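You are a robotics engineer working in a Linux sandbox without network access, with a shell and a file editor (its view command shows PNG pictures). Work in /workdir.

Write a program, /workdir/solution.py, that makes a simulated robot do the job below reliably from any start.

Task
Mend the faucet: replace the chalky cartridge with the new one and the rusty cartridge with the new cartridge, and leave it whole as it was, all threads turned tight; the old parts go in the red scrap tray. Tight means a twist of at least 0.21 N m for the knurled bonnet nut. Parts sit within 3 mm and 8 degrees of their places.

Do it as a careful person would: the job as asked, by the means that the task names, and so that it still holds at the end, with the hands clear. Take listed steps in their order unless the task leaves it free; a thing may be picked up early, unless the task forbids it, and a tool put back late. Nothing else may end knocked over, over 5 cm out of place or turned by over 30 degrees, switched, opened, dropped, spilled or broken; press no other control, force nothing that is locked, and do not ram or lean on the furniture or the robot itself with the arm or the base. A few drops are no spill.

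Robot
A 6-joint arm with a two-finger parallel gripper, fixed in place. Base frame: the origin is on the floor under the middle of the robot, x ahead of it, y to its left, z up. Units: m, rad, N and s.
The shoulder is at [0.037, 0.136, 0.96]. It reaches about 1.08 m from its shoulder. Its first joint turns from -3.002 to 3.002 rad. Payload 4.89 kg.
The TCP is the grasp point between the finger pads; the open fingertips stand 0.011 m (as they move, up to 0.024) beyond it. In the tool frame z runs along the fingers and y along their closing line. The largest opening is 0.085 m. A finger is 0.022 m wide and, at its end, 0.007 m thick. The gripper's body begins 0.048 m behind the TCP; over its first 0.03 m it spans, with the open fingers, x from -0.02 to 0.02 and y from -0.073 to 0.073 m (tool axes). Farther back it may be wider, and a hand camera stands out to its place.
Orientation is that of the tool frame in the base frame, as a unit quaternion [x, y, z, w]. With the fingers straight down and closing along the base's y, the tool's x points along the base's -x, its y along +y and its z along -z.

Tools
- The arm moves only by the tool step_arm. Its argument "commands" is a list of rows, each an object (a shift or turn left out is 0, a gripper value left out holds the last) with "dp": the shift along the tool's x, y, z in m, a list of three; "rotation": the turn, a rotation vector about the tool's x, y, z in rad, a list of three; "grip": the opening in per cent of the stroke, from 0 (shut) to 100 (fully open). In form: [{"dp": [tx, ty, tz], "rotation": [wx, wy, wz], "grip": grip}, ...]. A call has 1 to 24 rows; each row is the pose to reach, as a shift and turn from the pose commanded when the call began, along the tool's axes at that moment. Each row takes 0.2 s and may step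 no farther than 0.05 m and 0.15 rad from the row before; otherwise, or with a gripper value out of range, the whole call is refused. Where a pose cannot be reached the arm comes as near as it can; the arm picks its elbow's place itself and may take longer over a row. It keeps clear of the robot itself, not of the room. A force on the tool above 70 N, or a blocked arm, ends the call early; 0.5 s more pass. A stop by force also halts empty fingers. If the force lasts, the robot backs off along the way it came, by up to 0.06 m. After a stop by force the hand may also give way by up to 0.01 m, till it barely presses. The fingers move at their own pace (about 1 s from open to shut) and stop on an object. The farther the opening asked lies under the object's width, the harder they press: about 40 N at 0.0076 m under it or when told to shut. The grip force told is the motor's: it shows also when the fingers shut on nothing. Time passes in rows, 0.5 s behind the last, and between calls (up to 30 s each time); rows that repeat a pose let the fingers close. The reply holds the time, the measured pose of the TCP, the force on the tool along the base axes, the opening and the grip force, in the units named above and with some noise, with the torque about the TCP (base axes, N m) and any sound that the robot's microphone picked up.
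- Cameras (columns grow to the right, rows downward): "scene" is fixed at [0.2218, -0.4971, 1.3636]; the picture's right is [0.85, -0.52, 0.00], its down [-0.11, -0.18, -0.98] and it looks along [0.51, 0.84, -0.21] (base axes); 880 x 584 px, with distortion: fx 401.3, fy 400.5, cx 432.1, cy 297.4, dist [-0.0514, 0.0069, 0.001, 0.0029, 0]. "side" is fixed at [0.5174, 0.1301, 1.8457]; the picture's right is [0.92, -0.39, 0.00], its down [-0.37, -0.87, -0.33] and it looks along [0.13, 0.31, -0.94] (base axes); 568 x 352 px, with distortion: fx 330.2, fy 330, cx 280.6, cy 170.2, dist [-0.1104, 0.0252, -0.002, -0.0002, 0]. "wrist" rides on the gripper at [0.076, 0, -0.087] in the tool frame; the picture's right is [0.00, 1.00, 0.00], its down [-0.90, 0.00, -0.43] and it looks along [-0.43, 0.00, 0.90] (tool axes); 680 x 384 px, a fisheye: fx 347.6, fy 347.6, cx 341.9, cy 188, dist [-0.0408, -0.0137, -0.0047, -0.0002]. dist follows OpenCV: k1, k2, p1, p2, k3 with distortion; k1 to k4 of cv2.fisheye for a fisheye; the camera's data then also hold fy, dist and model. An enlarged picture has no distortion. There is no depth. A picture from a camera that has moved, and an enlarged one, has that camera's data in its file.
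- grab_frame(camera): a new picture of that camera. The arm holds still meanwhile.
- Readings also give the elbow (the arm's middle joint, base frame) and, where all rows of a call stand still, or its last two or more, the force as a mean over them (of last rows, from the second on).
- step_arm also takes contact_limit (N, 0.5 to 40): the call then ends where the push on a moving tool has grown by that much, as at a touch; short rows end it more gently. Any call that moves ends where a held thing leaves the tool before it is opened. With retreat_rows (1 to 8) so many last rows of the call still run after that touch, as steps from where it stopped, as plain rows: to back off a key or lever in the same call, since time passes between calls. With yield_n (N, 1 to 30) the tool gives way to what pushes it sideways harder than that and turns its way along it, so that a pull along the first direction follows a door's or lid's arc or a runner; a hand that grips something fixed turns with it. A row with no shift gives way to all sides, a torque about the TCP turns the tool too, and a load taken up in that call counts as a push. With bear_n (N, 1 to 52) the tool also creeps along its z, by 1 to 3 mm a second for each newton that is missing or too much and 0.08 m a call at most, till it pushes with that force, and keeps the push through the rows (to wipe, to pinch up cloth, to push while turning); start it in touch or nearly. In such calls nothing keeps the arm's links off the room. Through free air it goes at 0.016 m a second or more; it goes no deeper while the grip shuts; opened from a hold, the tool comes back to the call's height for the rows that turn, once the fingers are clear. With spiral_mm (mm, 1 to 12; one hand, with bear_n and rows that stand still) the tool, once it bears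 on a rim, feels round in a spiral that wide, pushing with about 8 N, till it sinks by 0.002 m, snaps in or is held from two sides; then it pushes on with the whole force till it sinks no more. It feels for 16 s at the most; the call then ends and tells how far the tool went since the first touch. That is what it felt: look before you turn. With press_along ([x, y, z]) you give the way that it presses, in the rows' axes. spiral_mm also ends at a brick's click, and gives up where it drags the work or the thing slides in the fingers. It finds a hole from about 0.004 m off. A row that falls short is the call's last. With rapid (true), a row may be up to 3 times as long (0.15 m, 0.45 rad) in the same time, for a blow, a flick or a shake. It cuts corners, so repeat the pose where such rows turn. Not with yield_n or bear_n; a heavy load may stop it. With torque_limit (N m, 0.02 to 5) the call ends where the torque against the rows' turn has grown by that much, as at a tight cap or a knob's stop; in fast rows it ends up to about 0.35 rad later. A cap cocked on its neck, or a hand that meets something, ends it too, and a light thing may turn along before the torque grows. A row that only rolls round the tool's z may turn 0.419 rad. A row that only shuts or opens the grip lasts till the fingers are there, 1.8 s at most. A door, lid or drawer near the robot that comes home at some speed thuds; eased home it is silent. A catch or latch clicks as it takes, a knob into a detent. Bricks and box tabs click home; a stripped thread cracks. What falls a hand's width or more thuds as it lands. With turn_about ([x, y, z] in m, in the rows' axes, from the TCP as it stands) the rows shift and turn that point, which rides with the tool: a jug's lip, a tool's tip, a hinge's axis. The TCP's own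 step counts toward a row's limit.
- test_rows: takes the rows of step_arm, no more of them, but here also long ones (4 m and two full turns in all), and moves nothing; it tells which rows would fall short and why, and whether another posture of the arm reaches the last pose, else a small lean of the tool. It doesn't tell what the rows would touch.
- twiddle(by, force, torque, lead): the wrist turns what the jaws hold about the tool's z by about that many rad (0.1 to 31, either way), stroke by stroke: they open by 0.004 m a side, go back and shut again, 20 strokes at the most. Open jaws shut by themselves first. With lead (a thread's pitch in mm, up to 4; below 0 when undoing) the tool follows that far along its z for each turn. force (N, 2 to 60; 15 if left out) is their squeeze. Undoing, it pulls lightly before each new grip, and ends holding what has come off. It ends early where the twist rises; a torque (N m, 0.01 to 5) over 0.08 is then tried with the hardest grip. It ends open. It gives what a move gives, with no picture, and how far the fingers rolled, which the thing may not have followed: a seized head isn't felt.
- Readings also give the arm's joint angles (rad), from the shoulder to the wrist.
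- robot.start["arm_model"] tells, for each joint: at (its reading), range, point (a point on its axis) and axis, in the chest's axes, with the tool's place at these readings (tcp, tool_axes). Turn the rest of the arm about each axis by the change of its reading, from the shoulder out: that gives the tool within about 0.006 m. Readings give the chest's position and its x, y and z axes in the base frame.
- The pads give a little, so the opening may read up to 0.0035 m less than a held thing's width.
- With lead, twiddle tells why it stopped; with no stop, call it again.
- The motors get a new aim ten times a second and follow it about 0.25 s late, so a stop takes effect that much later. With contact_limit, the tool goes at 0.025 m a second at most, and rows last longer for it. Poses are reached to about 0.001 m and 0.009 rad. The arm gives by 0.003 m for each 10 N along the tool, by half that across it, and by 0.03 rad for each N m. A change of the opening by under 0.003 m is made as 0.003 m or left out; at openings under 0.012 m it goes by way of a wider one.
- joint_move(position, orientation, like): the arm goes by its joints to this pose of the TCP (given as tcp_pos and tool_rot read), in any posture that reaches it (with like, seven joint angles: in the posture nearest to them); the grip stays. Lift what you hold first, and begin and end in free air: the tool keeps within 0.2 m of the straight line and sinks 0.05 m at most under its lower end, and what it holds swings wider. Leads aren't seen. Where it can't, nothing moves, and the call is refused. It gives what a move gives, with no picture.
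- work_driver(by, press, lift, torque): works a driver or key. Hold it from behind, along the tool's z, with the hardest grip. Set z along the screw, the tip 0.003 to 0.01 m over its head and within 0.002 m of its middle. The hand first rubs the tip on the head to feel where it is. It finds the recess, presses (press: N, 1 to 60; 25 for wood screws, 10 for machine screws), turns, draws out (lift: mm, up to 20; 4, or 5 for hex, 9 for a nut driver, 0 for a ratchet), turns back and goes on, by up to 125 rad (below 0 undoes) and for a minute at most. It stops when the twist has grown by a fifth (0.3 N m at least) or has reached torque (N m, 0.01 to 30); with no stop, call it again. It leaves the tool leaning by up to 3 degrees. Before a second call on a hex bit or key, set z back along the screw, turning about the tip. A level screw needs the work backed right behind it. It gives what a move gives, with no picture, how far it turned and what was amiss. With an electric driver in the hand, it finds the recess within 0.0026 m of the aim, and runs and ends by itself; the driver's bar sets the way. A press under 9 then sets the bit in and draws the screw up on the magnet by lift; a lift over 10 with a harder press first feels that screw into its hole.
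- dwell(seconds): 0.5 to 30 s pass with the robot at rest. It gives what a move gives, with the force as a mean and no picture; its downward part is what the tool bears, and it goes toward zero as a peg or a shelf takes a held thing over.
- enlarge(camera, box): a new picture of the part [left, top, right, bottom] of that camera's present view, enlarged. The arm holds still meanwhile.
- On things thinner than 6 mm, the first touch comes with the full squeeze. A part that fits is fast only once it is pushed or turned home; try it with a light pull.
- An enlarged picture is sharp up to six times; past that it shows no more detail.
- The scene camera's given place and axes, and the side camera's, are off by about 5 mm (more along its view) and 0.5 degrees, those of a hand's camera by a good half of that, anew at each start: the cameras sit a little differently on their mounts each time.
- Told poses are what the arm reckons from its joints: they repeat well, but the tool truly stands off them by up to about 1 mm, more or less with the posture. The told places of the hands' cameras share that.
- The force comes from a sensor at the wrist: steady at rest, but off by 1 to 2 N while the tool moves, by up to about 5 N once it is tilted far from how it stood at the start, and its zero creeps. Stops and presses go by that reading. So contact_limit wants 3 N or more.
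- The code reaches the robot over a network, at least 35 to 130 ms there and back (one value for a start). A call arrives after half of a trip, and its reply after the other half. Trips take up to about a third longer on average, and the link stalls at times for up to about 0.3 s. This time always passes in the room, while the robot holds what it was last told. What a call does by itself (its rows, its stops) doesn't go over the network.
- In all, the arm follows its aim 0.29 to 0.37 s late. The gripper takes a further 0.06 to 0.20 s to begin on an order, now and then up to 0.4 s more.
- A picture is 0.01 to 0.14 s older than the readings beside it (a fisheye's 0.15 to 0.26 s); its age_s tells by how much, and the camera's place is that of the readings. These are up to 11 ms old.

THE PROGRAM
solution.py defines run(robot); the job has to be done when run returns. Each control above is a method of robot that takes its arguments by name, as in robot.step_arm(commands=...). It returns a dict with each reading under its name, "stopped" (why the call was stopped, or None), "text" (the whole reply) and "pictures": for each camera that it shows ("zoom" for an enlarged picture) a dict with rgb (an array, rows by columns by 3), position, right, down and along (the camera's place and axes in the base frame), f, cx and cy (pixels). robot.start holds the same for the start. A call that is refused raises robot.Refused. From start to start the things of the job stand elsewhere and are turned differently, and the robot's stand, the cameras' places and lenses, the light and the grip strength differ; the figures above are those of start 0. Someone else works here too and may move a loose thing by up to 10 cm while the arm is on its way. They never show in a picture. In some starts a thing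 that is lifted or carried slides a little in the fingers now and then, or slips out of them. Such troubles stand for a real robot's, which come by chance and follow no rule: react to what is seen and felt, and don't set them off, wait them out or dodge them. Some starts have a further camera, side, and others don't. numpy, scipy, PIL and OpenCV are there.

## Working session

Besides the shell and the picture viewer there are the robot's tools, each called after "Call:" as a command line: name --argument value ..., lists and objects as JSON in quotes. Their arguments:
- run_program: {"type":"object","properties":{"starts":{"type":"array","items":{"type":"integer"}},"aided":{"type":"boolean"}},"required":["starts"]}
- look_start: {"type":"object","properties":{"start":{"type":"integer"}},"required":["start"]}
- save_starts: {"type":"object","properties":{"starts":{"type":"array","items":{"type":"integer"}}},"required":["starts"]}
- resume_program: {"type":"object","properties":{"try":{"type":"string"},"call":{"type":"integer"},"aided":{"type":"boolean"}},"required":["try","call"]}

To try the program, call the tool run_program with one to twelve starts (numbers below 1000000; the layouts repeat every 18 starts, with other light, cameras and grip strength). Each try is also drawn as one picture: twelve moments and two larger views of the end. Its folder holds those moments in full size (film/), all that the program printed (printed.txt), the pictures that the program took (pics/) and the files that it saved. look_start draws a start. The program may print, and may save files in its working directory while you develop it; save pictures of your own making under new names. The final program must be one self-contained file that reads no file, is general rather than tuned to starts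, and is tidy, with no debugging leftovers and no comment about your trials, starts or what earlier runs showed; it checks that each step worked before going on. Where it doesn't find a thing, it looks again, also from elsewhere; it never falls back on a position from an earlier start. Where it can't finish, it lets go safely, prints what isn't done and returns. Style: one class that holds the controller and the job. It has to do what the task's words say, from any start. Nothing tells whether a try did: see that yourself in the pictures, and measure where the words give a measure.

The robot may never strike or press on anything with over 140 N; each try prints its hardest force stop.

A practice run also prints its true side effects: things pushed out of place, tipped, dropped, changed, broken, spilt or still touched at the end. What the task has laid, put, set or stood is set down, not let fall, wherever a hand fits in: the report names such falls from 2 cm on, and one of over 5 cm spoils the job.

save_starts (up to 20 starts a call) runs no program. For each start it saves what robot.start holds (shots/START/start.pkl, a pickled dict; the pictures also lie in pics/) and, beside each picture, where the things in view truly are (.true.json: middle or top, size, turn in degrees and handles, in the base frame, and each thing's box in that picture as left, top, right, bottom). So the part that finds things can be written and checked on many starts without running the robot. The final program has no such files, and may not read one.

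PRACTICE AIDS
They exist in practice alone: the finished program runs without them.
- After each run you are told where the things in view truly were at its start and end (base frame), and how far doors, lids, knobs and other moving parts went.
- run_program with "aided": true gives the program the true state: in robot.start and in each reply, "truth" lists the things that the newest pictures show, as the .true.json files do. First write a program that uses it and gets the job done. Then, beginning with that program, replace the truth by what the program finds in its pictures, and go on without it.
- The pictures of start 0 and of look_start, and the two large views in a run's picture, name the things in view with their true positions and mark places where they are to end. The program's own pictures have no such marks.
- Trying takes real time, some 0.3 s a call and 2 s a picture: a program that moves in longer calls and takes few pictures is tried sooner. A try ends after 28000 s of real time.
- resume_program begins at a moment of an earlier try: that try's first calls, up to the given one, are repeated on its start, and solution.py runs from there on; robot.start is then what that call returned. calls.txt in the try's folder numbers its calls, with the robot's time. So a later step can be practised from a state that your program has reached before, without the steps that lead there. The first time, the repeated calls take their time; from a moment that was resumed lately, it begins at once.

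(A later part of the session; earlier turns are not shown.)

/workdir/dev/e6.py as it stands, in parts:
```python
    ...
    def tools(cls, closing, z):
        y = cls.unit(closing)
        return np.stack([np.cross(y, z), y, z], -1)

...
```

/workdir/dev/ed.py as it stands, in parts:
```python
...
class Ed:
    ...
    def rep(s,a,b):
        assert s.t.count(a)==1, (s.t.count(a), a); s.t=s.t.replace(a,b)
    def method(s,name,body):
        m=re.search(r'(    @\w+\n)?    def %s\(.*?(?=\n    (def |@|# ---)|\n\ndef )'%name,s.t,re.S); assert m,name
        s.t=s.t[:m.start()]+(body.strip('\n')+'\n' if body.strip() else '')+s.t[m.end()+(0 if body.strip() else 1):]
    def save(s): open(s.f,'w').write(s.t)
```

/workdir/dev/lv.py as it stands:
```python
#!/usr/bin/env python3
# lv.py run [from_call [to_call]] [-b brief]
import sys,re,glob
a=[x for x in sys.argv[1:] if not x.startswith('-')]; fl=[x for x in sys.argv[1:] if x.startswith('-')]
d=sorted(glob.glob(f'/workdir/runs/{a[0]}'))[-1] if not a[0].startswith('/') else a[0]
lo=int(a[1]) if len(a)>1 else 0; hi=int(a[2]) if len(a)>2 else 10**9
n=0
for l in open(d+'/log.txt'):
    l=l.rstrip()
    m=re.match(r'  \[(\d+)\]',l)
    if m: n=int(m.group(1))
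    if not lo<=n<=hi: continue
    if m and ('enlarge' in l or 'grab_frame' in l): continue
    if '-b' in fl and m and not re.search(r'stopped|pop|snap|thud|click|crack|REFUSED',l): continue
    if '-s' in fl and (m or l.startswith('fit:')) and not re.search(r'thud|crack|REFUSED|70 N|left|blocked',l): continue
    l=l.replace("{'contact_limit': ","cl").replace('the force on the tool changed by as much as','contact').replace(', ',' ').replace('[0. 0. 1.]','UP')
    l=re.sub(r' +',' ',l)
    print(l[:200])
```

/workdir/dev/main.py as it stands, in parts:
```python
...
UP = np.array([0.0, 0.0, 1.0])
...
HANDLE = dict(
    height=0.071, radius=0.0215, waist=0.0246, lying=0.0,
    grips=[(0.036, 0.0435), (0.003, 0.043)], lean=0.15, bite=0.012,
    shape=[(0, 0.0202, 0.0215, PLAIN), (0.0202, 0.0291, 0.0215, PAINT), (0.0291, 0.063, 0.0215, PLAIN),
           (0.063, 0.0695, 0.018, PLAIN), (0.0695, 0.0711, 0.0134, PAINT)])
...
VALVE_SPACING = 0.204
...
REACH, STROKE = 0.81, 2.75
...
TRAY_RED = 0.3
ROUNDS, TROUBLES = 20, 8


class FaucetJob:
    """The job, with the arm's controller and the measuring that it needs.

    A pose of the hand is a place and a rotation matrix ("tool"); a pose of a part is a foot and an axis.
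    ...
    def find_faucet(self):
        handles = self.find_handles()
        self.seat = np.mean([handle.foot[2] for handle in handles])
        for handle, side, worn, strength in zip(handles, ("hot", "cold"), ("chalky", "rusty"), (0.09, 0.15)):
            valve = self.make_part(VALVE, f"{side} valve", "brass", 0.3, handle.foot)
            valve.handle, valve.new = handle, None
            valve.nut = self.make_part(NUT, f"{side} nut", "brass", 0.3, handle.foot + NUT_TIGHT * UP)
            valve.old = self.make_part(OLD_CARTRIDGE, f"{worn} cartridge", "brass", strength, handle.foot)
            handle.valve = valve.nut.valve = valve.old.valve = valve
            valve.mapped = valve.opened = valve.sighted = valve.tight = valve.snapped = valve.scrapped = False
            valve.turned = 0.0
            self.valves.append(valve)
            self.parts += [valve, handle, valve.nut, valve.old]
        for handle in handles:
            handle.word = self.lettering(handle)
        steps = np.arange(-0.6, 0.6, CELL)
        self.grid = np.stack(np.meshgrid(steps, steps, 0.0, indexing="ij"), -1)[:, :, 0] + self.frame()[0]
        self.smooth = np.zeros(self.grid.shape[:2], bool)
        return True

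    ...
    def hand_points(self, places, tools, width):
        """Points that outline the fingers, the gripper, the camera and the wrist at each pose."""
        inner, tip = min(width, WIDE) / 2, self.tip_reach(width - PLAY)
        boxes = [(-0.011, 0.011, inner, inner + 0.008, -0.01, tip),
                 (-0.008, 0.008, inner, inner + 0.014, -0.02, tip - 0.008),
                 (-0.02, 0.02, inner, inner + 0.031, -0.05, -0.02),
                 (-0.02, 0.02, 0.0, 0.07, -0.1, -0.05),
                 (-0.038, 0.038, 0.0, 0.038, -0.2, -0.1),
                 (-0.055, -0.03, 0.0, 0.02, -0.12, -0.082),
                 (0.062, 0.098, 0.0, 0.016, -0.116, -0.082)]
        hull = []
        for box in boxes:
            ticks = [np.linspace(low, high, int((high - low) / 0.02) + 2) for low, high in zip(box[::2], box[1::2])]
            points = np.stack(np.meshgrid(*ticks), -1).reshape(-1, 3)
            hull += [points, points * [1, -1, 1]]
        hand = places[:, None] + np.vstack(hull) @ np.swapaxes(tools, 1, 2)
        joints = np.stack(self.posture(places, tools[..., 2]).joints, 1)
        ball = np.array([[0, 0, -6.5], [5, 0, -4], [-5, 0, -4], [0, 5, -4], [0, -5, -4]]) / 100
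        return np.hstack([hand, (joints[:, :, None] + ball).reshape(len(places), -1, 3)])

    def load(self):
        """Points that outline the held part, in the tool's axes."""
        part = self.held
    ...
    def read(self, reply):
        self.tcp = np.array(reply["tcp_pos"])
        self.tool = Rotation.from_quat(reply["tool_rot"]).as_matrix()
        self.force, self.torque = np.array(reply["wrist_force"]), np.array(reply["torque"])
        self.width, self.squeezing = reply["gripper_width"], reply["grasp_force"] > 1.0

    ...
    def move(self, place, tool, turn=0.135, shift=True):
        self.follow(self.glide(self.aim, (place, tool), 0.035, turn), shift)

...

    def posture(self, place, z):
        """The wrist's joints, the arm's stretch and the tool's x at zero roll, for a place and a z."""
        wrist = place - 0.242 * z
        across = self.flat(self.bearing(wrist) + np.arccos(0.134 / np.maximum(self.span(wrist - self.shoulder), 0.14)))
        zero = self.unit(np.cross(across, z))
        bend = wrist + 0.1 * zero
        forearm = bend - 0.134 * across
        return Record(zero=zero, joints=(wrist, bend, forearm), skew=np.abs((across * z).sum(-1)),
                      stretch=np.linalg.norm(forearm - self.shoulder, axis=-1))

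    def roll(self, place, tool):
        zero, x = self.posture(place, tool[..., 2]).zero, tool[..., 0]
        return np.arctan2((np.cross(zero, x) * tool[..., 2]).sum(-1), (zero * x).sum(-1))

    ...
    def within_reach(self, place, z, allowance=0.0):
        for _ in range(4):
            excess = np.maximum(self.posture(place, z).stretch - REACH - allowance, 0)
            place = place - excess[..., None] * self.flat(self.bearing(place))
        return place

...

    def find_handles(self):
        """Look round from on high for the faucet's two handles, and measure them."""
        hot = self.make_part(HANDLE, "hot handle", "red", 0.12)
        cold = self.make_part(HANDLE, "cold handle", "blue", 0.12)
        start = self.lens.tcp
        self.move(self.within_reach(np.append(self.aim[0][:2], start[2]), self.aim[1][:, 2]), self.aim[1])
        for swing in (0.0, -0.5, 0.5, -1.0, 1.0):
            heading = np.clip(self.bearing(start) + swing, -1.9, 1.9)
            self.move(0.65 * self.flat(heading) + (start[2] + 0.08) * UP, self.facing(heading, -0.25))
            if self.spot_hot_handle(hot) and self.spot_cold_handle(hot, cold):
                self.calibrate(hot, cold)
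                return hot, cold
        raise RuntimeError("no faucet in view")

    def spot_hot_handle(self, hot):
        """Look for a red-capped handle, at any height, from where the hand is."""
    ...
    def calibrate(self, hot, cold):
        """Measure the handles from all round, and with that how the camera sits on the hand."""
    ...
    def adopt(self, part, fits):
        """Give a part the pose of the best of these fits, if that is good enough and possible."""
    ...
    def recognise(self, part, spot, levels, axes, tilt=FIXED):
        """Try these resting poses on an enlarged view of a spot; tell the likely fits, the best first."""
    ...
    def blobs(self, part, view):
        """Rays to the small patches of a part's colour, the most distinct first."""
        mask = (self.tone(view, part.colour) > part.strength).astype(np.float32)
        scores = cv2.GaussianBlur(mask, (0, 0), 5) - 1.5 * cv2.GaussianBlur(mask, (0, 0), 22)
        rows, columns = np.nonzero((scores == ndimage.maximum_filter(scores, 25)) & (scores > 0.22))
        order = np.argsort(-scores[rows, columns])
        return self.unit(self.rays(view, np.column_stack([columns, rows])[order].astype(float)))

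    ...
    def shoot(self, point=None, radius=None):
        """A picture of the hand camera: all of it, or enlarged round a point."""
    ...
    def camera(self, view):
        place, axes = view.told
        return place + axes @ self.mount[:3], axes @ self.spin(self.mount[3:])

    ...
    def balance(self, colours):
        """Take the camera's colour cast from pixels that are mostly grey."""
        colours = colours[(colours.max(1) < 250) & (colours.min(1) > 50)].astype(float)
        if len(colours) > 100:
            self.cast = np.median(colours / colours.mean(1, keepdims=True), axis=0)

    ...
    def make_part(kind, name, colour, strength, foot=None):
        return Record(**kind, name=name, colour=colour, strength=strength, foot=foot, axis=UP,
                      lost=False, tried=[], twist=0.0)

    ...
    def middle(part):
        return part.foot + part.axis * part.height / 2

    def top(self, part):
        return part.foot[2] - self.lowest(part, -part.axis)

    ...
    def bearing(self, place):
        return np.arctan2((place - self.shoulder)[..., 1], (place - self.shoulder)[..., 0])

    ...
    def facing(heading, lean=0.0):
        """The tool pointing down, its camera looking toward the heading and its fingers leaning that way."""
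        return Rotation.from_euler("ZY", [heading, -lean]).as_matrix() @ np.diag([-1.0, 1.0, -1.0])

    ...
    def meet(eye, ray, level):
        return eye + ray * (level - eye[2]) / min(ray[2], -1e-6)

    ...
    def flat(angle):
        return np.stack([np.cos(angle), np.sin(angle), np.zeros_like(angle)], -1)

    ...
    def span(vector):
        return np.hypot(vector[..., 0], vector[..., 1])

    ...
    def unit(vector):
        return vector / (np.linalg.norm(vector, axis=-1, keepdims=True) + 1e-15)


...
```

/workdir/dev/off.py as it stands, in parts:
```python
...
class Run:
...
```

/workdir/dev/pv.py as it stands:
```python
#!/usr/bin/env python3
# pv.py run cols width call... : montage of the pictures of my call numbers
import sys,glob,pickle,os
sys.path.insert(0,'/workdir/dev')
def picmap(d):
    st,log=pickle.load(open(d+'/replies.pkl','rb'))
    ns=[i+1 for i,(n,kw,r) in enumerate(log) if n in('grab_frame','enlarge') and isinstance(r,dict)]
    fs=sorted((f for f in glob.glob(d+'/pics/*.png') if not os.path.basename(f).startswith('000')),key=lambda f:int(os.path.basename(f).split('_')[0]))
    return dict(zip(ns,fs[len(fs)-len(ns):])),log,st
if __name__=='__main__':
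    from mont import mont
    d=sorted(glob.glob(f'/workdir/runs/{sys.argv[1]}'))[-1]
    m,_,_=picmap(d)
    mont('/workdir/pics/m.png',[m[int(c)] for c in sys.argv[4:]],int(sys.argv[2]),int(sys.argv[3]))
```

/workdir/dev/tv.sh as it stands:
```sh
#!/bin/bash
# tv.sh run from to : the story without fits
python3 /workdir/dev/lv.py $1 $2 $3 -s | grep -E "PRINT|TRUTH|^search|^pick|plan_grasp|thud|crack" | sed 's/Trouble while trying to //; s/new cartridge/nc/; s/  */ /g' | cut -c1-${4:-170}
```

```bash
cd /workdir/dev; cp main.py main_v5.py; cat ed.py; python3 - <<'E'
from ed import Ed
e=Ed()
e.method('find_handles','''    def find_handles(self):
        """Look round from on high for either of the faucet's handles, then for the other, and measure them."""
        hot = self.make_part(HANDLE, "hot handle", "red", 0.12)
        cold = self.make_part(HANDLE, "cold handle", "blue", 0.12)
        start = self.lens.tcp
        self.move(self.within_reach(np.append(self.aim[0][:2], start[2]), self.aim[1][:, 2]), self.aim[1])
        for swing, lean in LOOKOUTS:
            heading = np.clip(self.bearing(start) + swing, -1.9, 1.9)
            for handle, fellow in ((hot, cold), (cold, hot)):
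                self.move(0.65 * self.flat(heading) + (start[2] + 0.08) * UP, self.facing(heading, lean))
                if self.spot_handle(handle) and self.spot_fellow(handle, fellow):
                    self.calibrate(hot, cold)
                    return hot, cold
        raise RuntimeError("no faucet in view")
''')
e.method('spot_hot_handle','''    def spot_handle(self, handle):
        """Look for a handle with its coloured cap, at any height, from where the hand is."""
        view = self.shoot()
        self.balance(view.rgb.reshape(-1, 3))
        eye = self.camera(view)[0]
        levels = eye[2] - 0.3 * 1.12 ** np.arange(7)
        spots = [self.meet(eye, ray, eye[2] - 0.4) for ray in self.blobs(handle, view) if ray[2] < -0.65]
        return any(self.adopt(handle, self.recognise(handle, spot, levels, [UP])) for spot in spots[:5])
''')
e.method('spot_cold_handle','''    def spot_fellow(self, handle, fellow):
        """Make sure of a handle from above, and look for its fellow, which a finger may hide."""
        for turn in (0.0, -0.7, 0.7):
            tool = self.facing(self.bearing(handle.foot) + turn, -0.25)
            self.move(self.within_reach(np.append(handle.foot[:2], self.top(handle) + 0.2), tool[:, 2]), tool)
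            view = self.shoot()
            levels = handle.foot[2] + np.array([-0.05, 0, 0.05])
            if not self.adopt(handle, self.recognise(handle, self.middle(handle), levels, [UP])):
                return False
            spots = [self.meet(self.camera(view)[0], ray, self.top(handle)) for ray in self.blobs(fellow, view)]
            if any(self.adopt(fellow, self.recognise(fellow, spot, [handle.foot[2]], [UP]))
                   for spot in spots if abs(self.span(spot - handle.foot) - VALVE_SPACING) < 0.03):
                return True
        return False
''')
e.rep('''ROUNDS, TROUBLES = 20, 8
''','''ROUNDS, TROUBLES = 20, 8

# Where the faucet is looked for: the swing of the arm from its first pose, and the lean of the hand.
LOOKOUTS = [(0.0, 0.0), (-0.5, 0.0), (0.5, 0.0), (-0.25, -0.25), (0.25, -0.25), (-0.8, -0.25), (0.8, -0.25),
            (-1.2, 0.0), (1.2, 0.0)]
''')
e.save()
E
grep -n "def spot_" main.py; ./tv.sh 025_start1 600 845 170 | head -90
```

```text
import re
class Ed:
    def __init__(s, f='/workdir/dev/main.py'): s.f=f; s.t=open(f).read()
    def rep(s,a,b):
        assert s.t.count(a)==1, (s.t.count(a), a); s.t=s.t.replace(a,b)
    def method(s,name,body):
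        m=re.search(r'(    @\w+\n)?    def %s\(.*?(?=\n    (def |@|# ---)|\n\ndef )'%name,s.t,re.S); assert m,name
        s.t=s.t[:m.start()]+(body.strip('\n')+'\n' if body.strip() else '')+s.t[m.end()+(0 if body.strip() else 1):]
    def save(s): open(s.f,'w').write(s.t)
961:    def spot_handle(self, handle):
970:    def spot_fellow(self, handle, fellow):
plan_grasp: cold nut [0.7152 0.2735 0.8713] z[-0.0001 -0. -1. ] y[-0.23 0.9732 0. ] w0.033 useful True cost 0.60
plan_grasp: cold nut [0.7153 0.2737 0.8713] z[-0.0001 -0. -1. ] y[-0.23 0.9732 0. ] w0.033 useful True cost 0.60
plan_grasp: cold handle [0.783 0.4148 0.7927] z[-0.0001 -0.0001 -1. ] y[-0.6815 0.7318 0. ] w0.0435 useful False cost 1.80
plan_grasp: cold handle [0.7832 0.4149 0.7927] z[-0.0001 -0.0001 -1. ] y[-0.6805 0.7327 0. ] w0.0435 useful False cost 1.80
plan_grasp: cold handle [0.7832 0.4149 0.7927] z[-0.0001 -0.0001 -1. ] y[-0.6805 0.7327 0. ] w0.0435 useful False cost 1.80
pick cold handle [0.8176 0.4469 0.783 ] [-0.7327 -0.6805 -0.0038]
plan_grasp: cold handle [0.5581 0.6932 0.7887] z[ 0.2107 0.6857 -0.6967] y[-0.9559 0.2937 -0. ] w0.0435 useful True cost 0.33
TRUTH cold handle [0.565 0.716 0.822] yaw -16.0 tilt 88
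plan_grasp: cold handle [0.559 0.6937 0.7887] z[ 0.2107 0.6857 -0.6967] y[-0.9559 0.2937 -0. ] w0.0435 useful True cost 0.33
plan_grasp: cold handle [0.5627 0.6923 0.7899] z[ 0.2107 0.6857 -0.6967] y[-0.9559 0.2937 -0. ] w0.0435 useful True cost 0.33
plan_grasp: cold handle [0.5627 0.6923 0.7899] z[ 0.2107 0.6857 -0.6967] y[-0.9559 0.2937 -0. ] w0.0435 useful True cost 0.33
pick cold handle [0.5801 0.749 0.7826] [-0.2937 -0.9559 0.0075]
TRUTH demonstration faucet [0.648 0.355 0.849] yaw -50.0 tilt 0
TRUTH nc [0.714 0.277 0.856] yaw -19.0 tilt 0
TRUTH nc [0.582 0.433 0.856] yaw 165.0 tilt 0
TRUTH hot handle [0.583 0.433 0.86] yaw -50.0 tilt 0
TRUTH knurled bonnet nut [0.714 0.277 0.853] yaw 108.0 tilt 0
PRINT put on the cold handle: the fingers met something
plan_grasp: cold handle [0.5746 0.7267 0.7915] z[ 0.0174 0.4791 -0.8776] y[-0.9461 0.2918 0.1405] w0.043 useful True cost 1.10
plan_grasp: cold handle [0.5746 0.7262 0.7915] z[ 0.0181 0.4791 -0.8776] y[-0.9457 0.2932 0.1405] w0.043 useful True cost 1.10
plan_grasp: cold handle [0.5746 0.7262 0.7915] z[ 0.0181 0.4791 -0.8776] y[-0.9457 0.2932 0.1405] w0.043 useful True cost 1.10
pick cold handle [0.5802 0.7485 0.7826] [-0.2951 -0.9554 0.0075]
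plan_grasp: cold handle [0.5891 0.476 0.8782] z[-0.0001 -0.0001 -1. ] y[-0.8508 0.5255 0. ] w0.0435 useful True cost 0.01
TRUTH cold handle [0.589 0.476 0.897] yaw 45.0 tilt 1
PRINT put on the cold handle: no ground under the cold handle where it was expected
TRUTH cold handle [0.497 0.48 1.076] yaw -15.0 tilt 51
TRUTH cold handle [0.698 0.269 1.074] yaw -40.0 tilt 51
plan_grasp: cold handle [0.5627 0.7282 0.7898] z[-0.372 0.4774 -0.7961] y[-0.7888 -0.6147 -0. ] w0.043 useful True cost 0.33
TRUTH cold handle [0.634 0.629 0.857] yaw 25.0 tilt 87
TRUTH cold handle [0.57 0.72 0.819] yaw 36.0 tilt 92
plan_grasp: cold handle [0.5632 0.7282 0.7898] z[-0.372 0.4774 -0.7961] y[-0.7888 -0.6147 -0. ] w0.043 useful True cost 0.33
search cold handle [0.5478 0.748 0.7819] [ 0.6147 -0.7888 0. ]
plan_grasp: cold handle [0.605 0.7205 0.7896] z[-0.4517 0.5573 -0.6967] y[ 0.7769 0.6296 -0. ] w0.0435 useful True cost 0.39
plan_grasp: cold handle [0.605 0.7201 0.7896] z[-0.4495 0.5591 -0.6967] y[0.7793 0.6266 0. ] w0.0435 useful True cost 0.39
plan_grasp: cold handle [0.605 0.7201 0.7896] z[-0.4495 0.5591 -0.6967] y[0.7793 0.6266 0. ] w0.0435 useful True cost 0.39
pick cold handle [0.5678 0.7663 0.7829] [ 0.6266 -0.7793 -0.0039]
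plan_grasp: cold handle [0.6042 0.7311 0.8195] z[ 0.0943 0.0889 -0.9916] y[-0.6858 0.7278 -0. ] w0.0435 useful True cost 0.13
PRINT put on the cold handle: the cold handle slipped out
search cold handle [0.5638 0.7621 0.7819] [ 0.7549 -0.6558 0. ]
plan_grasp: cold handle [0.6086 0.7293 0.792 ] z[-0.0769 0.1044 -0.9916] y[0.6245 0.7803 0.0337] w0.0435 useful False cost 1.71
plan_grasp: cold handle [0.6088 0.729 0.792 ] z[-0.0768 0.1045 -0.9916] y[0.6253 0.7797 0.0337] w0.0435 useful False cost 1.71
plan_grasp: cold handle [0.6088 0.729 0.792 ] z[-0.0768 0.1045 -0.9916] y[0.6253 0.7797 0.0337] w0.0435 useful False cost 1.71
pick cold handle [0.5704 0.7601 0.7833] [ 0.7804 -0.6249 -0.0224]
plan_grasp: cold handle [0.5892 0.7351 0.7905] z[-0.3747 0.299 -0.8776] y[0.6237 0.7816 0. ] w0.0435 useful True cost 0.18
plan_grasp: cold handle [0.5894 0.7353 0.7905] z[-0.3747 0.299 -0.8776] y[0.6237 0.7816 0. ] w0.0435 useful True cost 0.18
plan_grasp: cold handle [0.5901 0.7355 0.7922] z[-0.3741 0.2998 -0.8776] y[ 0.6253 0.7804 -0. ] w0.0435 useful True cost 0.18
plan_grasp: cold handle [0.5901 0.7355 0.7922] z[-0.3741 0.2998 -0.8776] y[ 0.6253 0.7804 -0. ] w0.0435 useful True cost 0.18
pick cold handle [0.5462 0.7706 0.7828] [ 0.7803 -0.6252 0.0134]
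plan_grasp: cold handle [0.5891 0.476 0.8782] z[-0.0001 -0.0001 -1. ] y[-0.8508 0.5255 0. ] w0.0435 useful True cost 0.01
TRUTH cold handle [0.59 0.475 0.895] yaw -25.0 tilt 1
PRINT put on the cold handle: no ground under the cold handle where it was expected
TRUTH cold handle [0.497 0.481 1.058] yaw 128.0 tilt 73
TRUTH cold handle [0.698 0.269 1.059] yaw 103.0 tilt 73
plan_grasp: cold handle [0.5511 0.7295 0.7897] z[ 0.4843 -0.3629 -0.7961] y[-0.5997 -0.8002 0. ] w0.0435 useful True cost 0.12
TRUTH cold handle [0.636 0.626 0.857] yaw -144.0 tilt 90
TRUTH cold handle [0.568 0.717 0.824] yaw -122.0 tilt 98
plan_grasp: cold handle [0.5515 0.7297 0.7897] z[ 0.4843 -0.3629 -0.7961] y[-0.5997 -0.8002 0. ] w0.0435 useful True cost 0.12
plan_grasp: cold handle [0.5546 0.7235 0.7897] z[ 0.488 -0.3579 -0.7961] y[-0.5914 -0.8064 -0. ] w0.0435 useful True cost 0.12
plan_grasp: cold handle [0.5546 0.7235 0.7897] z[ 0.488 -0.3579 -0.7961] y[-0.5914 -0.8064 -0. ] w0.0435 useful True cost 0.12
pick cold handle [0.6014 0.6892 0.7819] [-0.8064 0.5914 0. ]
plan_grasp: cold handle [0.5731 0.708 0.8182] z[-0.0001 -0.0001 -1. ] y[-0.6858 0.7278 0. ] w0.0435 useful True cost 0.00
plan_grasp: cold handle [0.5736 0.708 0.8182] z[-0.0001 -0.0001 -1. ] y[-0.6858 0.7278 0. ] w0.0435 useful True cost 0.00
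plan_grasp: cold handle [0.5733 0.7079 0.8182] z[-0.0001 -0.0001 -1. ] y[-0.6858 0.7278 0. ] w0.0435 useful True cost 0.00
plan_grasp: cold handle [0.5733 0.7079 0.8182] z[-0.0001 0. -1. ] y[ 0.2874 0.9578 -0. ] w0.0435 useful True cost 0.04
pick cold handle [0.5733 0.7079 0.7604] UP
TRUTH cold handle [0.692 0.512 0.783] yaw -153.0 tilt 91
PRINT put on the cold handle: the cold handle slipped out
search cold handle [0.7332 0.4195 0.7604] UP
plan_grasp: cold handle [0.6846 0.5291 0.7916] z[ 0.1027 -0.4683 -0.8776] y[ 0.879 0.4558 -0.1404] w0.0435 useful True cost 0.55
plan_grasp: cold handle [0.6823 0.5312 0.7899] z[ 0.3313 -0.6363 -0.6967] y[ 0.887 0.4618 -0. ] w0.0435 useful True cost 0.39
plan_grasp: cold handle [0.6845 0.5297 0.7916] z[ 0.1023 -0.4684 -0.8776] y[ 0.8793 0.4551 -0.1404] w0.0435 useful True cost 0.55
plan_grasp: cold handle [0.6845 0.5297 0.7916] z[ 0.1023 -0.4684 -0.8776] y[-0.8793 -0.4551 0.1404] w0.0435 useful True cost 0.55
pick cold handle [0.709 0.4794 0.7827] [-0.4589 0.8885 0.0054]
PRINT put on the cold handle: the fingers met something
plan_grasp: cold handle [0.6818 0.5322 0.7899] z[ 0.3292 -0.6374 -0.6967] y[-0.8885 -0.4589 -0. ] w0.0435 useful True cost 1.22
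plan_grasp: cold handle [0.682 0.532 0.7899] z[ 0.3306 -0.6366 -0.6967] y[-0.8875 -0.4609 0. ] w0.0435 useful True cost 1.22
plan_grasp: cold handle [0.682 0.532 0.7899] z[ 0.3306 -0.6366 -0.6967] y[-0.8875 -0.4609 0. ] w0.0435 useful True cost 1.22
pick cold handle [0.7094 0.4793 0.7827] [-0.4609 0.8875 0.0054]
plan_grasp: cold handle [0.7414 0.3227 0.8795] z[-0.0298 0.1262 -0.9916] y[ 0.9732 0.23 -0. ] w0.0435 useful True cost 0.20
TRUTH cold handle [0.746 0.432 0.782] yaw -152.0 tilt 90
PRINT put on the cold handle: the arm was stopped (stopped in row 11: the held thing left the tool; the commanded pose is now the measured one)
PRINT While backing off: the cold handle slipped out
search cold handle [0.7398 0.4029 0.7819] [-0.271 0.9626 0. ]
plan_grasp: cold handle [0.7457 0.4345 0.7871] z[-0.1886 -0.1797 -0.9655] y[-0.6858 0.7278 -0.0015] w0.07760727868770854 useful False cost 2.42
plan_grasp: cold handle [0.7459 0.4348 0.7871] z[-0.1861 -0.1773 -0.9664] y[-0.6858 0.7278 -0.0015] w0.07761836182793014 useful False cost 2.42
plan_grasp: cold handle [0.7459 0.4348 0.7871] z[-0.1861 -0.1773 -0.9664] y[-0.6858 0.7278 -0.0015] w0.07761836182793014 useful False cost 2.42
pick cold handle [0.7287 0.4644 0.7824] [ 0.4792 -0.8777 0.0015]
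PRINT put on the cold handle: missed the cold handle
PRINT Not done: put on the cold handle; make sure that the chalky cartridge is in the tray; make sure that the rusty cartridge is in the tray
```

```bash
cd /workdir/dev; cat inj.py p.py; grep -n "PRINT" ../runs/025_start1/log.txt | cut -c1-140; n=$(grep -n "PRINT.*no ground" ../runs/025_start1/log.txt | head -1 | cut -d: -f1); sed -n "$((n-36)),$((n+14))p" ../runs/025_start1/log.txt | cut -c1-210
```

```text
LIMIT=1700
import random as _rd
def scenario(job, px):
    """drops things on purpose while they are carried, to practise the recovery"""
    rnd = _rd.Random(int(abs(px.start['tcp_pos'][0]) * 1e4) + globals().get('SEED', 0)); send = job.send; count = {}
    def lossy(poses, **o):
        p = job.held
        if p is not None and not o and len(poses) > 6 and job.span(poses[-1][0] - job.aim[0]) > 0.04 and count.get(p.name, 0) < MAXD and rnd.random() < PROB.get(p.name.split()[-2 if 'cartridge' in p.name else -1], 0):
            count[p.name] = count.get(p.name, 0) + 1
            k = rnd.randrange(1, min(len(poses) - 3, 22)); start, axes = job.aim
            rows = [{"dp": ((a - start) @ axes).tolist(), "rotation": Rotation.from_matrix(axes.T @ b).as_rotvec().tolist()} for a, b in poses[:k + 2]]
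            for r in rows[k:]: r['grip'] = min(100, (job.width + 0.012) / 0.085 * 100)
            job.read(px.step_arm(commands=rows)); job.aim = poses[k + 1]
            px.dwell(seconds=1.0); job.grip(0.0); print('INJECTED drop', p.name, poses[k][0].round(3))
            job.aim = job.tcp, job.tool
            return 'the held thing left the tool'
        return send(poses, **o)
    job.send = lossy
    job.run()
PROB=dict(handle=.4,nut=.4,new=.35,chalky=.5,rusty=.5); MAXD=1; SEED=0
459:PRINT INJECTED drop hot nut [0.578 0.423 0.931]
460:PRINT Trouble while trying to put on and tighten the hot nut: the hot nut slipped out
670:PRINT INJECTED drop cold handle [0.781 0.404 0.874]
671:PRINT Trouble while trying to take off the cold handle: the cold handle slipped out
999:PRINT INJECTED drop cold nut [0.773 0.292 0.888]
1000:PRINT Trouble while trying to put on and tighten the cold nut: the cold nut slipped out
1265:PRINT Trouble while trying to put on the cold handle: the fingers met something
1291:PRINT Trouble while trying to put on the cold handle: no ground under the cold handle where it was expected
1446:PRINT Trouble while trying to put on the cold handle: the cold handle slipped out
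1606:PRINT Trouble while trying to put on the cold handle: no ground under the cold handle where it was expected
1673:PRINT Trouble while trying to put on the cold handle: the cold handle slipped out
1803:PRINT Trouble while trying to put on the cold handle: the fingers met something
1829:PRINT Trouble while trying to put on the cold handle: the arm was stopped (stopped in row 11: the held thing left the tool; the command
1831:PRINT While backing off: the cold handle slipped out
1953:PRINT Trouble while trying to put on the cold handle: missed the cold handle
1957:PRINT Not done: put on the cold handle; make sure that the chalky cartridge is in the tray; make sure that the rusty cartridge is in th
fetch cold handle [0.5801 0.749  0.7826] [-0.2937 -0.9559  0.0075]
pick cold handle [0.5801 0.749  0.7826] [-0.2937 -0.9559  0.0075]
  [636] t1313 2r g70 p[0.546, 0.6522, 0.8309] q6 -0.482 F[2.0, -0.2, 1.9] Tz0.18 w0.0593  
  [637] t1315 5r  p[0.5563, 0.6709, 0.8112] q6 -0.469 F[1.9, -0.4, 2.2] Tz0.18 w0.0593  
TRUTH demonstration faucet [0.648, 0.355, 0.849] yaw -50.0 tilt 0
TRUTH new cartridge [0.714, 0.277, 0.856] yaw -19.0 tilt 0
TRUTH new cartridge [0.582, 0.433, 0.856] yaw 165.0 tilt 0
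TRUTH hot handle [0.583, 0.433, 0.86] yaw -50.0 tilt 0
TRUTH knurled bonnet nut [0.714, 0.277, 0.853] yaw 108.0 tilt 0
  [638] t1316 7r {'contact_limit': 6} p[0.5644, 0.6808, 0.8115] q6 -0.461 F[1.7, 0.0, 1.5] Tz0.13 w0.0593 stopped in row 6: the arm was blocked (forearm on something outside); the commanded pose is now the meas
PRINT Trouble while trying to put on the cold handle: the fingers met something
  [639] t1318 4r  p[0.554, 0.6458, 0.8456] q6 -0.489 F[2.0, 0.2, 1.1] Tz0.16 w0.0593  
fit_handle == cold valve call 639
locate cold handle [0.5801 0.749  0.7826] [-0.2937 -0.9559  0.0075]
plan_grasp: cold handle [0.5746 0.7267 0.7915] z[ 0.0174  0.4791 -0.8776] y[-0.9461  0.2918  0.1405] w0.043 useful True cost 1.10
  [640] t1322 2r g100 p[0.554, 0.6459, 0.8456] q6 -0.489 F[2.1, 0.1, 1.4] Tz0.16 w0.0851  
  [641] t1324 7r  p[0.573, 0.6982, 0.8444] q6 -0.499 F[1.8, -0.4, 1.1] Tz0.11 w0.0851  
  [642] enlarge [222, 46, 460, 284]
fit: [642] cold handle q0.95 m214 [0.5802 0.7485 0.7826] [-0.2951 -0.9554  0.0075] err[-0.2 -0.4  0.9]
fit: [642] cold handle q0.99 m223 [0.5804 0.749  0.7829] [-0.2969 -0.9548 -0.0102] err[-0.1  0.1  0.6]
fit: [642] cold handle q0.99 m223 [0.5804 0.749  0.7829] [-0.297  -0.9548 -0.0103] err[-0.1  0.1  0.6]
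fit: [642] cold handle q0.98 m165 [0.5658 0.7022 0.7823] [0.298  0.9545 0.0099] err[ 6.4 21.   0.7]
plan_grasp: cold handle [0.5746 0.7262 0.7915] z[ 0.0181  0.4791 -0.8776] y[-0.9457  0.2932  0.1405] w0.043 useful True cost 1.10
plan_grasp: cold handle [0.5746 0.7262 0.7915] z[ 0.0181  0.4791 -0.8776] y[-0.9457  0.2932  0.1405] w0.043 useful True cost 1.10
fetch cold handle [0.5802 0.7485 0.7826] [-0.2951 -0.9554  0.0075]
pick cold handle [0.5802 0.7485 0.7826] [-0.2951 -0.9554  0.0075]
  [643] t1329 2r g69 p[0.573, 0.6981, 0.8444] q6 -0.499 F[2.0, -0.4, 1.1] Tz0.12 w0.0593  
  [644] t1331 5r  p[0.5737, 0.712, 0.8178] q6 -0.478 F[1.5, -0.2, 1.9] Tz0.1 w0.0593  
  [645] t1333 6r {'contact_limit': 6} p[0.5747, 0.7262, 0.7915] q6 -0.466 F[2.1, 0.1, 1.2] Tz0.14 w0.0593  
  [646] t1335 2r g0 p[0.5747, 0.7262, 0.7916] q6 -0.464 F[2.1, -0.1, 1.4] Tz0.14 w0.0428  
  [647] t1337 3r {'contact_limit': 40} p[0.5747, 0.7262, 0.7995] q6 -0.464 F[1.8, 0.1, -0.1] Tz0.1 w0.0428  
plan_grasp: cold handle [0.5891 0.476  0.8782] z[-0.0001 -0.0001 -1.    ] y[-0.8508  0.5255  0.    ] w0.0435 useful True cost 0.01
plan_placing: [0.5891 0.476  0.8204] [0. 0. 1.] z[ 0.0734 -0.879  -0.4712] x[ 0.0392 -0.4696  0.882 ]
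TRUTH cold handle [0.589, 0.476, 0.897] yaw 45.0 tilt 1
  [648] t1343 19r  p[0.5886, 0.4859, 0.8843] q6 -0.51 F[-0.1, 5.2, -0.6] Tz-0.05 w0.0428  
  [649] t1345 19r {'contact_limit': 4} p[0.588, 0.4862, 0.8745] q6 -0.508 F[-0.1, 5.0, -2.9] Tz-0.05 w0.0428 stopped in row 7: the force on the tool changed by as much as was asked; the commanded pose now lies 
PRINT Trouble while trying to put on the cold handle: no ground under the cold handle where it was expected
  [650] t1347 3r {'contact_limit': 12} p[0.5877, 0.4859, 0.8826] q6 -0.51 F[0.3, 6.5, -4.0] Tz-0.02 w0.0428  
TRUTH cold handle [0.497, 0.48, 1.076] yaw -15.0 tilt 51
  [651] t1351 15r  p[0.5088, 0.492, 1.0761] q6 -0.185 F[1.2, 1.3, -1.2] Tz-0.01 w0.0428  
  [652] grab_frame 
TRUTH cold handle [0.698, 0.269, 1.074] yaw -40.0 tilt 51
  [653] t1356 23r  p[0.7131, 0.2747, 1.0734] q6 -0.175 F[1.2, 1.3, -0.5] Tz0.02 w0.0428  
  [654] grab_frame 
plan_grasp: cold handle [0.5627 0.7282 0.7898] z[-0.372   0.4774 -0.7961] y[-0.7888 -0.6147 -0.    ] w0.043 useful True cost 0.33
plan_placing: [0.5473 0.748  0.7819] [ 0.6147 -0.7888  0.    ] z[-0.2896  0.3717 -0.882 ] x[ 0.5421 -0.6957 -0.4712]
TRUTH cold handle [0.634, 0.629, 0.857] yaw 25.0 tilt 87
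  [655] t1364 24r  p[0.63, 0.6421, 0.8668] q6 -1.372 F[2.3, 0.1, -0.3] Tz0.09 w0.0428  
TRUTH cold handle [0.57, 0.72, 0.819] yaw 36.0 tilt 92
  [656] t1366 9r  p[0.5621, 0.7296, 0.83] q6 -1.539 F[2.1, -0.7, 0.3] Tz0.07 w0.0428  
  [657] t1371 18r {'contact_limit': 4} p[0.5618, 0.7298, 0.7944] q6 -1.539 F[2.1, -0.2, 1.2] Tz0.09 w0.0428  
```

```bash
cd /workdir/runs; grep -l "arm was blocked" */log.txt | tr '\n' ' '; echo; grep -H "arm was blocked" */log.txt | sed -E 's/\/log.txt: +/ /; s/q6.*stopped in row//' | cut -c1-190; echo; for r in 025_start6 025_start16 025_start12; do grep -n "PRINT" $r/log.txt | grep -v "INJECTED\|slipped" | sed "s/^/$r /" | cut -c1-170; done
```

```text
021_start8/log.txt 025_start1/log.txt 025_start6/log.txt 
021_start8 [933] t1698 23r {'contact_limit': 3.5} p[0.5991, 0.6474, 0.7922]  23: the arm was blocked (forearm on something outside); the commanded pose is now the measured  
025_start1 [638] t1316 7r {'contact_limit': 6} p[0.5644, 0.6808, 0.8115]  6: the arm was blocked (forearm on something outside); the commanded pose is now the measured o 
025_start6 [740] t1474 19r {'contact_limit': 4} p[0.4951, 0.8106, 0.8484]  16: the arm was blocked (forearm on something outside); the commanded pose is now the measured  

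025_start6 1590:PRINT Trouble while trying to put on the cold handle: no ground under the cold handle where it was expected
025_start6 1728:PRINT The faucet is mended.
025_start16 462:PRINT Trouble while trying to put the chalky cartridge in the scrap tray: missed the chalky cartridge
025_start16 1689:PRINT Trouble while trying to fit the new cold cartridge: no ground under the new cartridge where it was expected
025_start16 2766:PRINT The faucet is mended.
025_start12 782:PRINT Trouble while trying to put on and tighten the hot nut: no ground under the hot nut where it was expected
025_start12 2192:PRINT The faucet is mended.
```

```bash
cd /workdir/dev; python3 - <<'E'
from off import *
from scipy.spatial.transform import Rotation as Ro
for name,n in (('021_start8',933),('025_start1',638),('025_start6',740)):
    r=Run(name); j=r.job; o=r.log[n-1][2]; j.read(o)
    am=r.start['arm_model']
    if name=='021_start8':
        print({k:(v if k!='joints' else None) for k,v in am.items()} if isinstance(am,dict) else am)
        for J in am['joints']: print(J)
    P=j.posture(j.tcp,j.tool[:,2])
    print(name,'tcp',j.tcp,'z',j.tool[:,2],'q',o['joint angles'],'elbow',o['elbow'])
    print('  joints',[np.round(x,3) for x in P.joints])
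    T={}
    for k in range(n):
        x=r.log[k][2]
        if isinstance(x,dict):
            for t in x.get('truth',[]): T[t['name']]=t
    for nm,t in T.items():
        c=np.array(t.get('centre',[9,9,9]))
        if np.linalg.norm((c-P.joints[2])[:2])<0.2: print('    ',nm,c,t.get('size'),t.get('yaw'))
E
```

```text
{'at': [0.18727, 0.11397, 0.0, 1.52018, 1.6345, 1.57062, 0.18727], 'range': [[-2.96706, 2.96706], [-1.65806, 1.95477], [0.0, 0.0], [0.03491, 2.86234], [-1.15192, 4.76475], [-2.96706, 2.96706], [-3.05433, 3.05433]], 'point': [[0.06, 0.0, 0.0], [0.0343, 0.1356, 0.0], [0.0343, 0.1356, 0.0], [0.1062, 0.0159, 0.4222], [0.4905, 0.0887, 0.3974], [0.4669, 0.2135, 0.3974], [0.5652, 0.2321, 0.2975]], 'axis': [[0.0, 0.0, 1.0], [-0.1862, 0.9825, 0.0], [0.0, 0.0, 0.0], [-0.1862, 0.9825, 0.0], [0.1862, -0.9825, 0.0], [-0.9825, -0.1862, -0.0003], [0.0003, 0.0002, -1.0]], 'slides': [False, False, False, False, False, False, False], 'tcp': [0.5652, 0.2322, 0.1554], 'tool_axes': [[-1.0, 0.0001, -0.0003], [0.0001, 1.0, 0.0002], [0.0003, 0.0002, -1.0]]}Traceback (most recent call last):
  File "<stdin>", line 8, in <module>
KeyError: 'joints'
```

```bash
cd /workdir/dev; python3 - <<'E'
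from off import *
from scipy.spatial.transform import Rotation as Ro
for name,n in (('021_start8',933),('025_start1',638),('025_start6',740)):
    r=Run(name); j=r.job; o=r.log[n-1][2]; j.read(o)
    am=r.start['arm_model']
    pts=np.array(am['point']+[am['tcp']]); ax=np.array(am['axis']); dq=np.array(o['joint angles'])-am['at']
    for i in range(7):
        R_=Ro.from_rotvec(ax[i]*dq[i]).as_matrix(); pts[i+1:]=(pts[i+1:]-pts[i])@R_.T+pts[i]; ax[i+1:]=ax[i+1:]@R_.T
    pts+=r.start['chest position']
    P=j.posture(j.tcp,j.tool[:,2])
    print(name,'tcp',j.tcp,'z',j.tool[:,2],'elbow',o['elbow'])
    print('  true',[np.round(x,3) for x in pts[3:]])
    print('  joints',[np.round(x,3) for x in P.joints[::-1]])
    T={}
    for k in range(n):
        x=r.log[k][2]
        if isinstance(x,dict):
            for t in x.get('truth',[]): T[t['name']]=t
    for nm,t in T.items():
        c=np.array(t.get('centre',[9,9,9]))
        if np.linalg.norm((c-P.joints[2])[:2])<0.2: print('    ',nm,c,t.get('size'),t.get('yaw'))
E
```

```text
021_start8 tcp [0.5991 0.6474 0.7922] z [-0.4612  0.5191 -0.7196] elbow [0.3818, 0.19, 1.1611]
  true [array([0.382, 0.191, 1.162]), array([0.687, 0.363, 0.986]), array([0.625, 0.474, 0.986]), array([0.664, 0.574, 0.894]), array([0.599, 0.648, 0.792])]
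  joints [array([0.691, 0.357, 0.986]), array([0.625, 0.474, 0.986]), array([0.711, 0.522, 0.966])]
     demonstration faucet [0.657 0.374 0.849] [0.32, 0.15, 0.178] -47.0
     new cartridge [0.727 0.3   0.856] [0.023, 0.023, 0.064] 8.0
     hot handle [0.587 0.449 0.86 ] [0.044, 0.044, 0.071] -47.0
     knurled bonnet nut [0.727 0.3   0.853] [0.033, 0.033, 0.017] 60.0
025_start1 tcp [0.5644 0.6808 0.8115] z [ 0.2183  0.689  -0.6911] elbow [0.327, 0.213, 1.213]
  true [array([0.327, 0.213, 1.212]), array([0.529, 0.367, 0.914]), array([0.451, 0.468, 0.914]), array([0.533, 0.583, 0.91 ]), array([0.564, 0.681, 0.812])]
  joints [array([0.533, 0.361, 0.914]), array([0.451, 0.468, 0.914]), array([0.512, 0.514, 0.979])]
     demonstration faucet [0.648 0.355 0.849] [0.32, 0.15, 0.178] -50.0
     new cartridge [0.582 0.433 0.856] [0.023, 0.023, 0.064] 165.0
     hot handle [0.583 0.433 0.86 ] [0.044, 0.044, 0.071] -50.0
025_start6 tcp [0.4951 0.8106 0.8484] z [ 0.7593 -0.2227 -0.6114] elbow [0.226, 0.376, 1.0701]
  true [array([0.226, 0.376, 1.07 ]), array([0.385, 0.721, 0.977]), array([0.27 , 0.775, 0.977]), array([0.387, 0.842, 0.935]), array([0.495, 0.81 , 0.848])]
  joints [array([0.392, 0.719, 0.978]), array([0.27 , 0.775, 0.978]), array([0.311, 0.864, 0.996])]
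     demonstration faucet [0.349 0.678 0.849] [0.32, 0.15, 0.178] -43.0
     new cartridge [0.274 0.747 0.856] [0.023, 0.023, 0.064] -115.0
     hot handle [0.274 0.747 0.86 ] [0.044, 0.044, 0.071] -44.0
     cold handle [0.504 0.808 0.826] [0.044, 0.044, 0.071] -164.0
     outlet tailpiece [0.434 0.897 0.791] [0.049, 0.049, 0.032] -159.0
     outlet union nut [0.428 0.914 0.791] [0.061, 0.061, 0.029] 21.0
     kit box left side [0.347 0.882 0.521] None None
     kit box left front ear [0.42  0.81  0.521] None None
     knurled bonnet nut [0.423 0.608 0.853] [0.033, 0.033, 0.017] 101.0
```

```bash
cd /workdir/dev; python3 - <<'E'
from ed import Ed
e=Ed()
e.rep('''        joints = np.stack(self.posture(places, tools[..., 2]).joints, 1)
        ball = np.array([[0, 0, -6.5], [5, 0, -4], [-5, 0, -4], [0, 5, -4], [0, -5, -4]]) / 100
        return np.hstack([hand, (joints[:, :, None] + ball).reshape(len(places), -1, 3)])
''','''        joints = np.stack(self.posture(places, tools[..., 2]).joints, 1)
        chain = np.hstack([joints, (joints[:, 1:] + joints[:, :-1]) / 2])
        radii = 0.062 * np.sqrt(np.linspace(0, 1, 24))[:, None]
        bowl = radii * self.flat(2.4 * np.arange(24)) - np.sqrt(0.065 ** 2 - radii ** 2) * UP
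        return np.hstack([hand, (chain[:, :, None] + bowl).reshape(len(places), -1, 3)])
''')
e.rep('''the gripper, the camera and the wrist at each pose."""''','''the gripper, the camera, the wrist and the forearm at each pose."""''')
e.method('posture','''    def posture(self, place, z):
        """The arm from the wrist to the middle of the forearm, its stretch, and the tool's x at zero roll."""
        wrist = place - 0.242 * z
        across = self.flat(self.bearing(wrist) + np.arccos(0.134 / np.maximum(self.span(wrist - self.shoulder), 0.14)))
        zero = self.unit(np.cross(across, z))
        bend = wrist + 0.1 * zero
        forearm = bend - 0.134 * across
        stretch = np.linalg.norm(forearm - self.shoulder, axis=-1)
        elbow = (self.shoulder + forearm + np.sqrt(np.maximum(REACH ** 2 - stretch ** 2, 0))[..., None] * UP) / 2
        return Record(zero=zero, joints=(wrist, bend, forearm - 0.015 * across, (forearm + elbow) / 2),
                      skew=np.abs((across * z).sum(-1)), stretch=stretch)
''')
e.save()
E
for a in "025_start16 1689" "025_start12 782"; do set -- $a; sed -n "$(($2-16)),$(($2+3))p" ../runs/$1/log.txt | cut -c1-190; echo; done
```

```text
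fit: [703] new cartridge q0.39 m22 [0.2329 0.8949 0.7571] [-0.9571  0.1399 -0.2537] err[-24.7   5.3 -23. ]
plan_grasp: new cartridge [0.2625 0.8882 0.7906] z[-0.4479  0.1709 -0.8776] y[0.0898 0.9852 0.146 ] w0.0082 useful True cost 0.83
fetch new cartridge [0.1945 0.8976 0.7692] [ 0.9916 -0.1022  0.0797]
pick new cartridge [0.1945 0.8976 0.7692] [ 0.9916 -0.1022  0.0797]
  [704] t1506 2r g28 p[0.2896, 0.8775, 0.8438] q6 1.072 F[0.3, -0.5, -0.4] Tz-0.07 w0.024  
  [705] t1508 5r  p[0.2767, 0.8831, 0.8169] q6 1.089 F[0.5, -1.1, -0.6] Tz-0.09 w0.024  
  [706] t1510 7r {'contact_limit': 6} p[0.262, 0.8879, 0.7909] q6 1.108 F[1.8, 0.0, -0.2] Tz0.02 w0.024  
  [707] t1512 3r  p[0.2622, 0.8879, 0.791] q6 1.108 F[1.7, -0.2, -0.5] Tz0.0 w0.024  
  [708] t1514 2r g0 p[0.2622, 0.8879, 0.791] q6 1.108 F[1.5, -0.4, -0.6] Tz-0.01 w0.0083  
  [709] t1515 4r {'contact_limit': 40} p[0.2621, 0.888, 0.8011] q6 1.108 F[0.9, -0.4, -0.6] Tz-0.03 w0.0083  
plan_grasp: new cartridge [0.2018 0.8994 0.8198] z[ 0.0299  0.1261 -0.9916] y[-0.973  0.231 -0.   ] w0.0137 useful True cost 0.13
plan_placing: [0.2024 0.9018 0.7602] [0. 0. 1.] z[-0.6254  0.5722 -0.5306] x[ 0.3914 -0.3582 -0.8476]
  [710] t1523 24r  p[0.2152, 0.8905, 0.8703] q6 -1.229 F[0.6, -1.3, -0.7] Tz-0.1 w0.0083  
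  [711] t1524 1r  p[0.2151, 0.8905, 0.8703] q6 -1.229 F[0.9, -1.0, -0.8] Tz-0.06 w0.0083  
  [712] t1528 19r {'contact_limit': 4} p[0.2155, 0.891, 0.8365] q6 -1.229 F[0.5, -1.5, -0.2] Tz-0.13 w0.0083  
  [713] t1534 23r {'contact_limit': 3.5} p[0.2182, 0.8944, 0.8345] q6 -1.227 F[0.1, -1.6, -0.5] Tz-0.16 w0.0083  
PRINT Trouble while trying to fit the new cold cartridge: no ground under the new cartridge where it was expected
TRUTH demonstration faucet [0.329, 0.532, 0.849] yaw -58.0 tilt 0
TRUTH new cartridge [0.274, 0.619, 0.856] yaw 144.0 tilt 0
TRUTH hot handle [0.274, 0.618, 0.86] yaw -60.0 tilt 0

pick hot nut [0.3026 0.6073 0.8396] [ 0.11    0.0873 -0.9901]
  [300] t580 2r g58 p[0.2602, 0.5708, 0.8915] q6 0.267 F[-0.7, -0.1, 2.4] Tz-0.1 w0.0492  
  [301] t582 5r  p[0.2772, 0.5845, 0.8703] q6 0.265 F[-0.5, 0.0, 2.4] Tz-0.08 w0.0492  
  [302] t584 6r {'contact_limit': 6} p[0.2936, 0.5986, 0.8499] q6 0.251 F[-0.5, 0.0, 1.6] Tz-0.09 w0.0492  
  [303] t585 3r  p[0.2934, 0.5985, 0.8499] q6 0.253 F[-0.5, 0.0, 1.6] Tz-0.1 w0.0492  
  [304] t586 3r  p[0.2934, 0.5985, 0.8499] q6 0.253 F[-0.3, -0.3, 1.7] Tz-0.07 w0.0492  
  [305] t588 3r  p[0.2934, 0.5985, 0.8499] q6 0.253 F[-0.3, 0.0, 1.9] Tz-0.07 w0.0492  
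  [306] t590 2r g0 p[0.2932, 0.5986, 0.85] q6 0.253 F[-0.8, -0.3, 3.1] Tz-0.06 w0.0333  
  [307] t591 4r {'contact_limit': 40} p[0.2935, 0.5987, 0.8585] q6 0.253 F[-0.4, 0.2, 1.2] Tz-0.14 w0.0333  
plan_grasp: hot nut [0.2155 0.5439 0.7942] z[ 0.1163  0.0572 -0.9916] y[0.0665 0.9957 0.0652] w0.033 useful False cost 1.70
plan_grasp: hot nut [0.225  0.5223 0.7921] z[-0.3983  0.2668 -0.8776] y[-0.3194 -0.9372 -0.14  ] w0.033 useful True cost 1.52
plan_placing: [0.2036 0.532  0.7763] [ 0.9465 -0.3226  0.    ] z[ 0.7473 -0.2547 -0.6137] x[ 0.5809 -0.198   0.7895]
TRUTH knurled bonnet nut [0.211, 0.529, 0.817] yaw 72.0 tilt 90
  [308] t600 23r  p[0.1916, 0.5358, 0.828] q6 -1.279 F[-0.1, 1.6, 0.2] Tz-0.19 w0.0333  
  [309] t605 19r {'contact_limit': 4} p[0.1921, 0.5358, 0.792] q6 -1.279 F[-0.3, 1.1, 0.7] Tz-0.1 w0.0333  
  [310] t610 23r {'contact_limit': 3.5} p[0.1924, 0.5358, 0.7756] q6 -1.281 F[-0.3, 1.6, 0.2] Tz-0.14 w0.0333  
PRINT Trouble while trying to put on and tighten the hot nut: no ground under the hot nut where it was expected
  [311] t613 7r {'contact_limit': 12} p[0.1919, 0.5362, 0.7956] q6 -1.279 F[-0.5, 1.4, -0.3] Tz-0.13 w0.0333  
TRUTH knurled bonnet nut [0.268, 0.695, 1.052] yaw 18.0 tilt 130
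  [312] t618 23r  p[0.2708, 0.7038, 1.074] q6 -0.164 F[0.3, -0.5, -1.7] Tz0.01 w0.0333  
```

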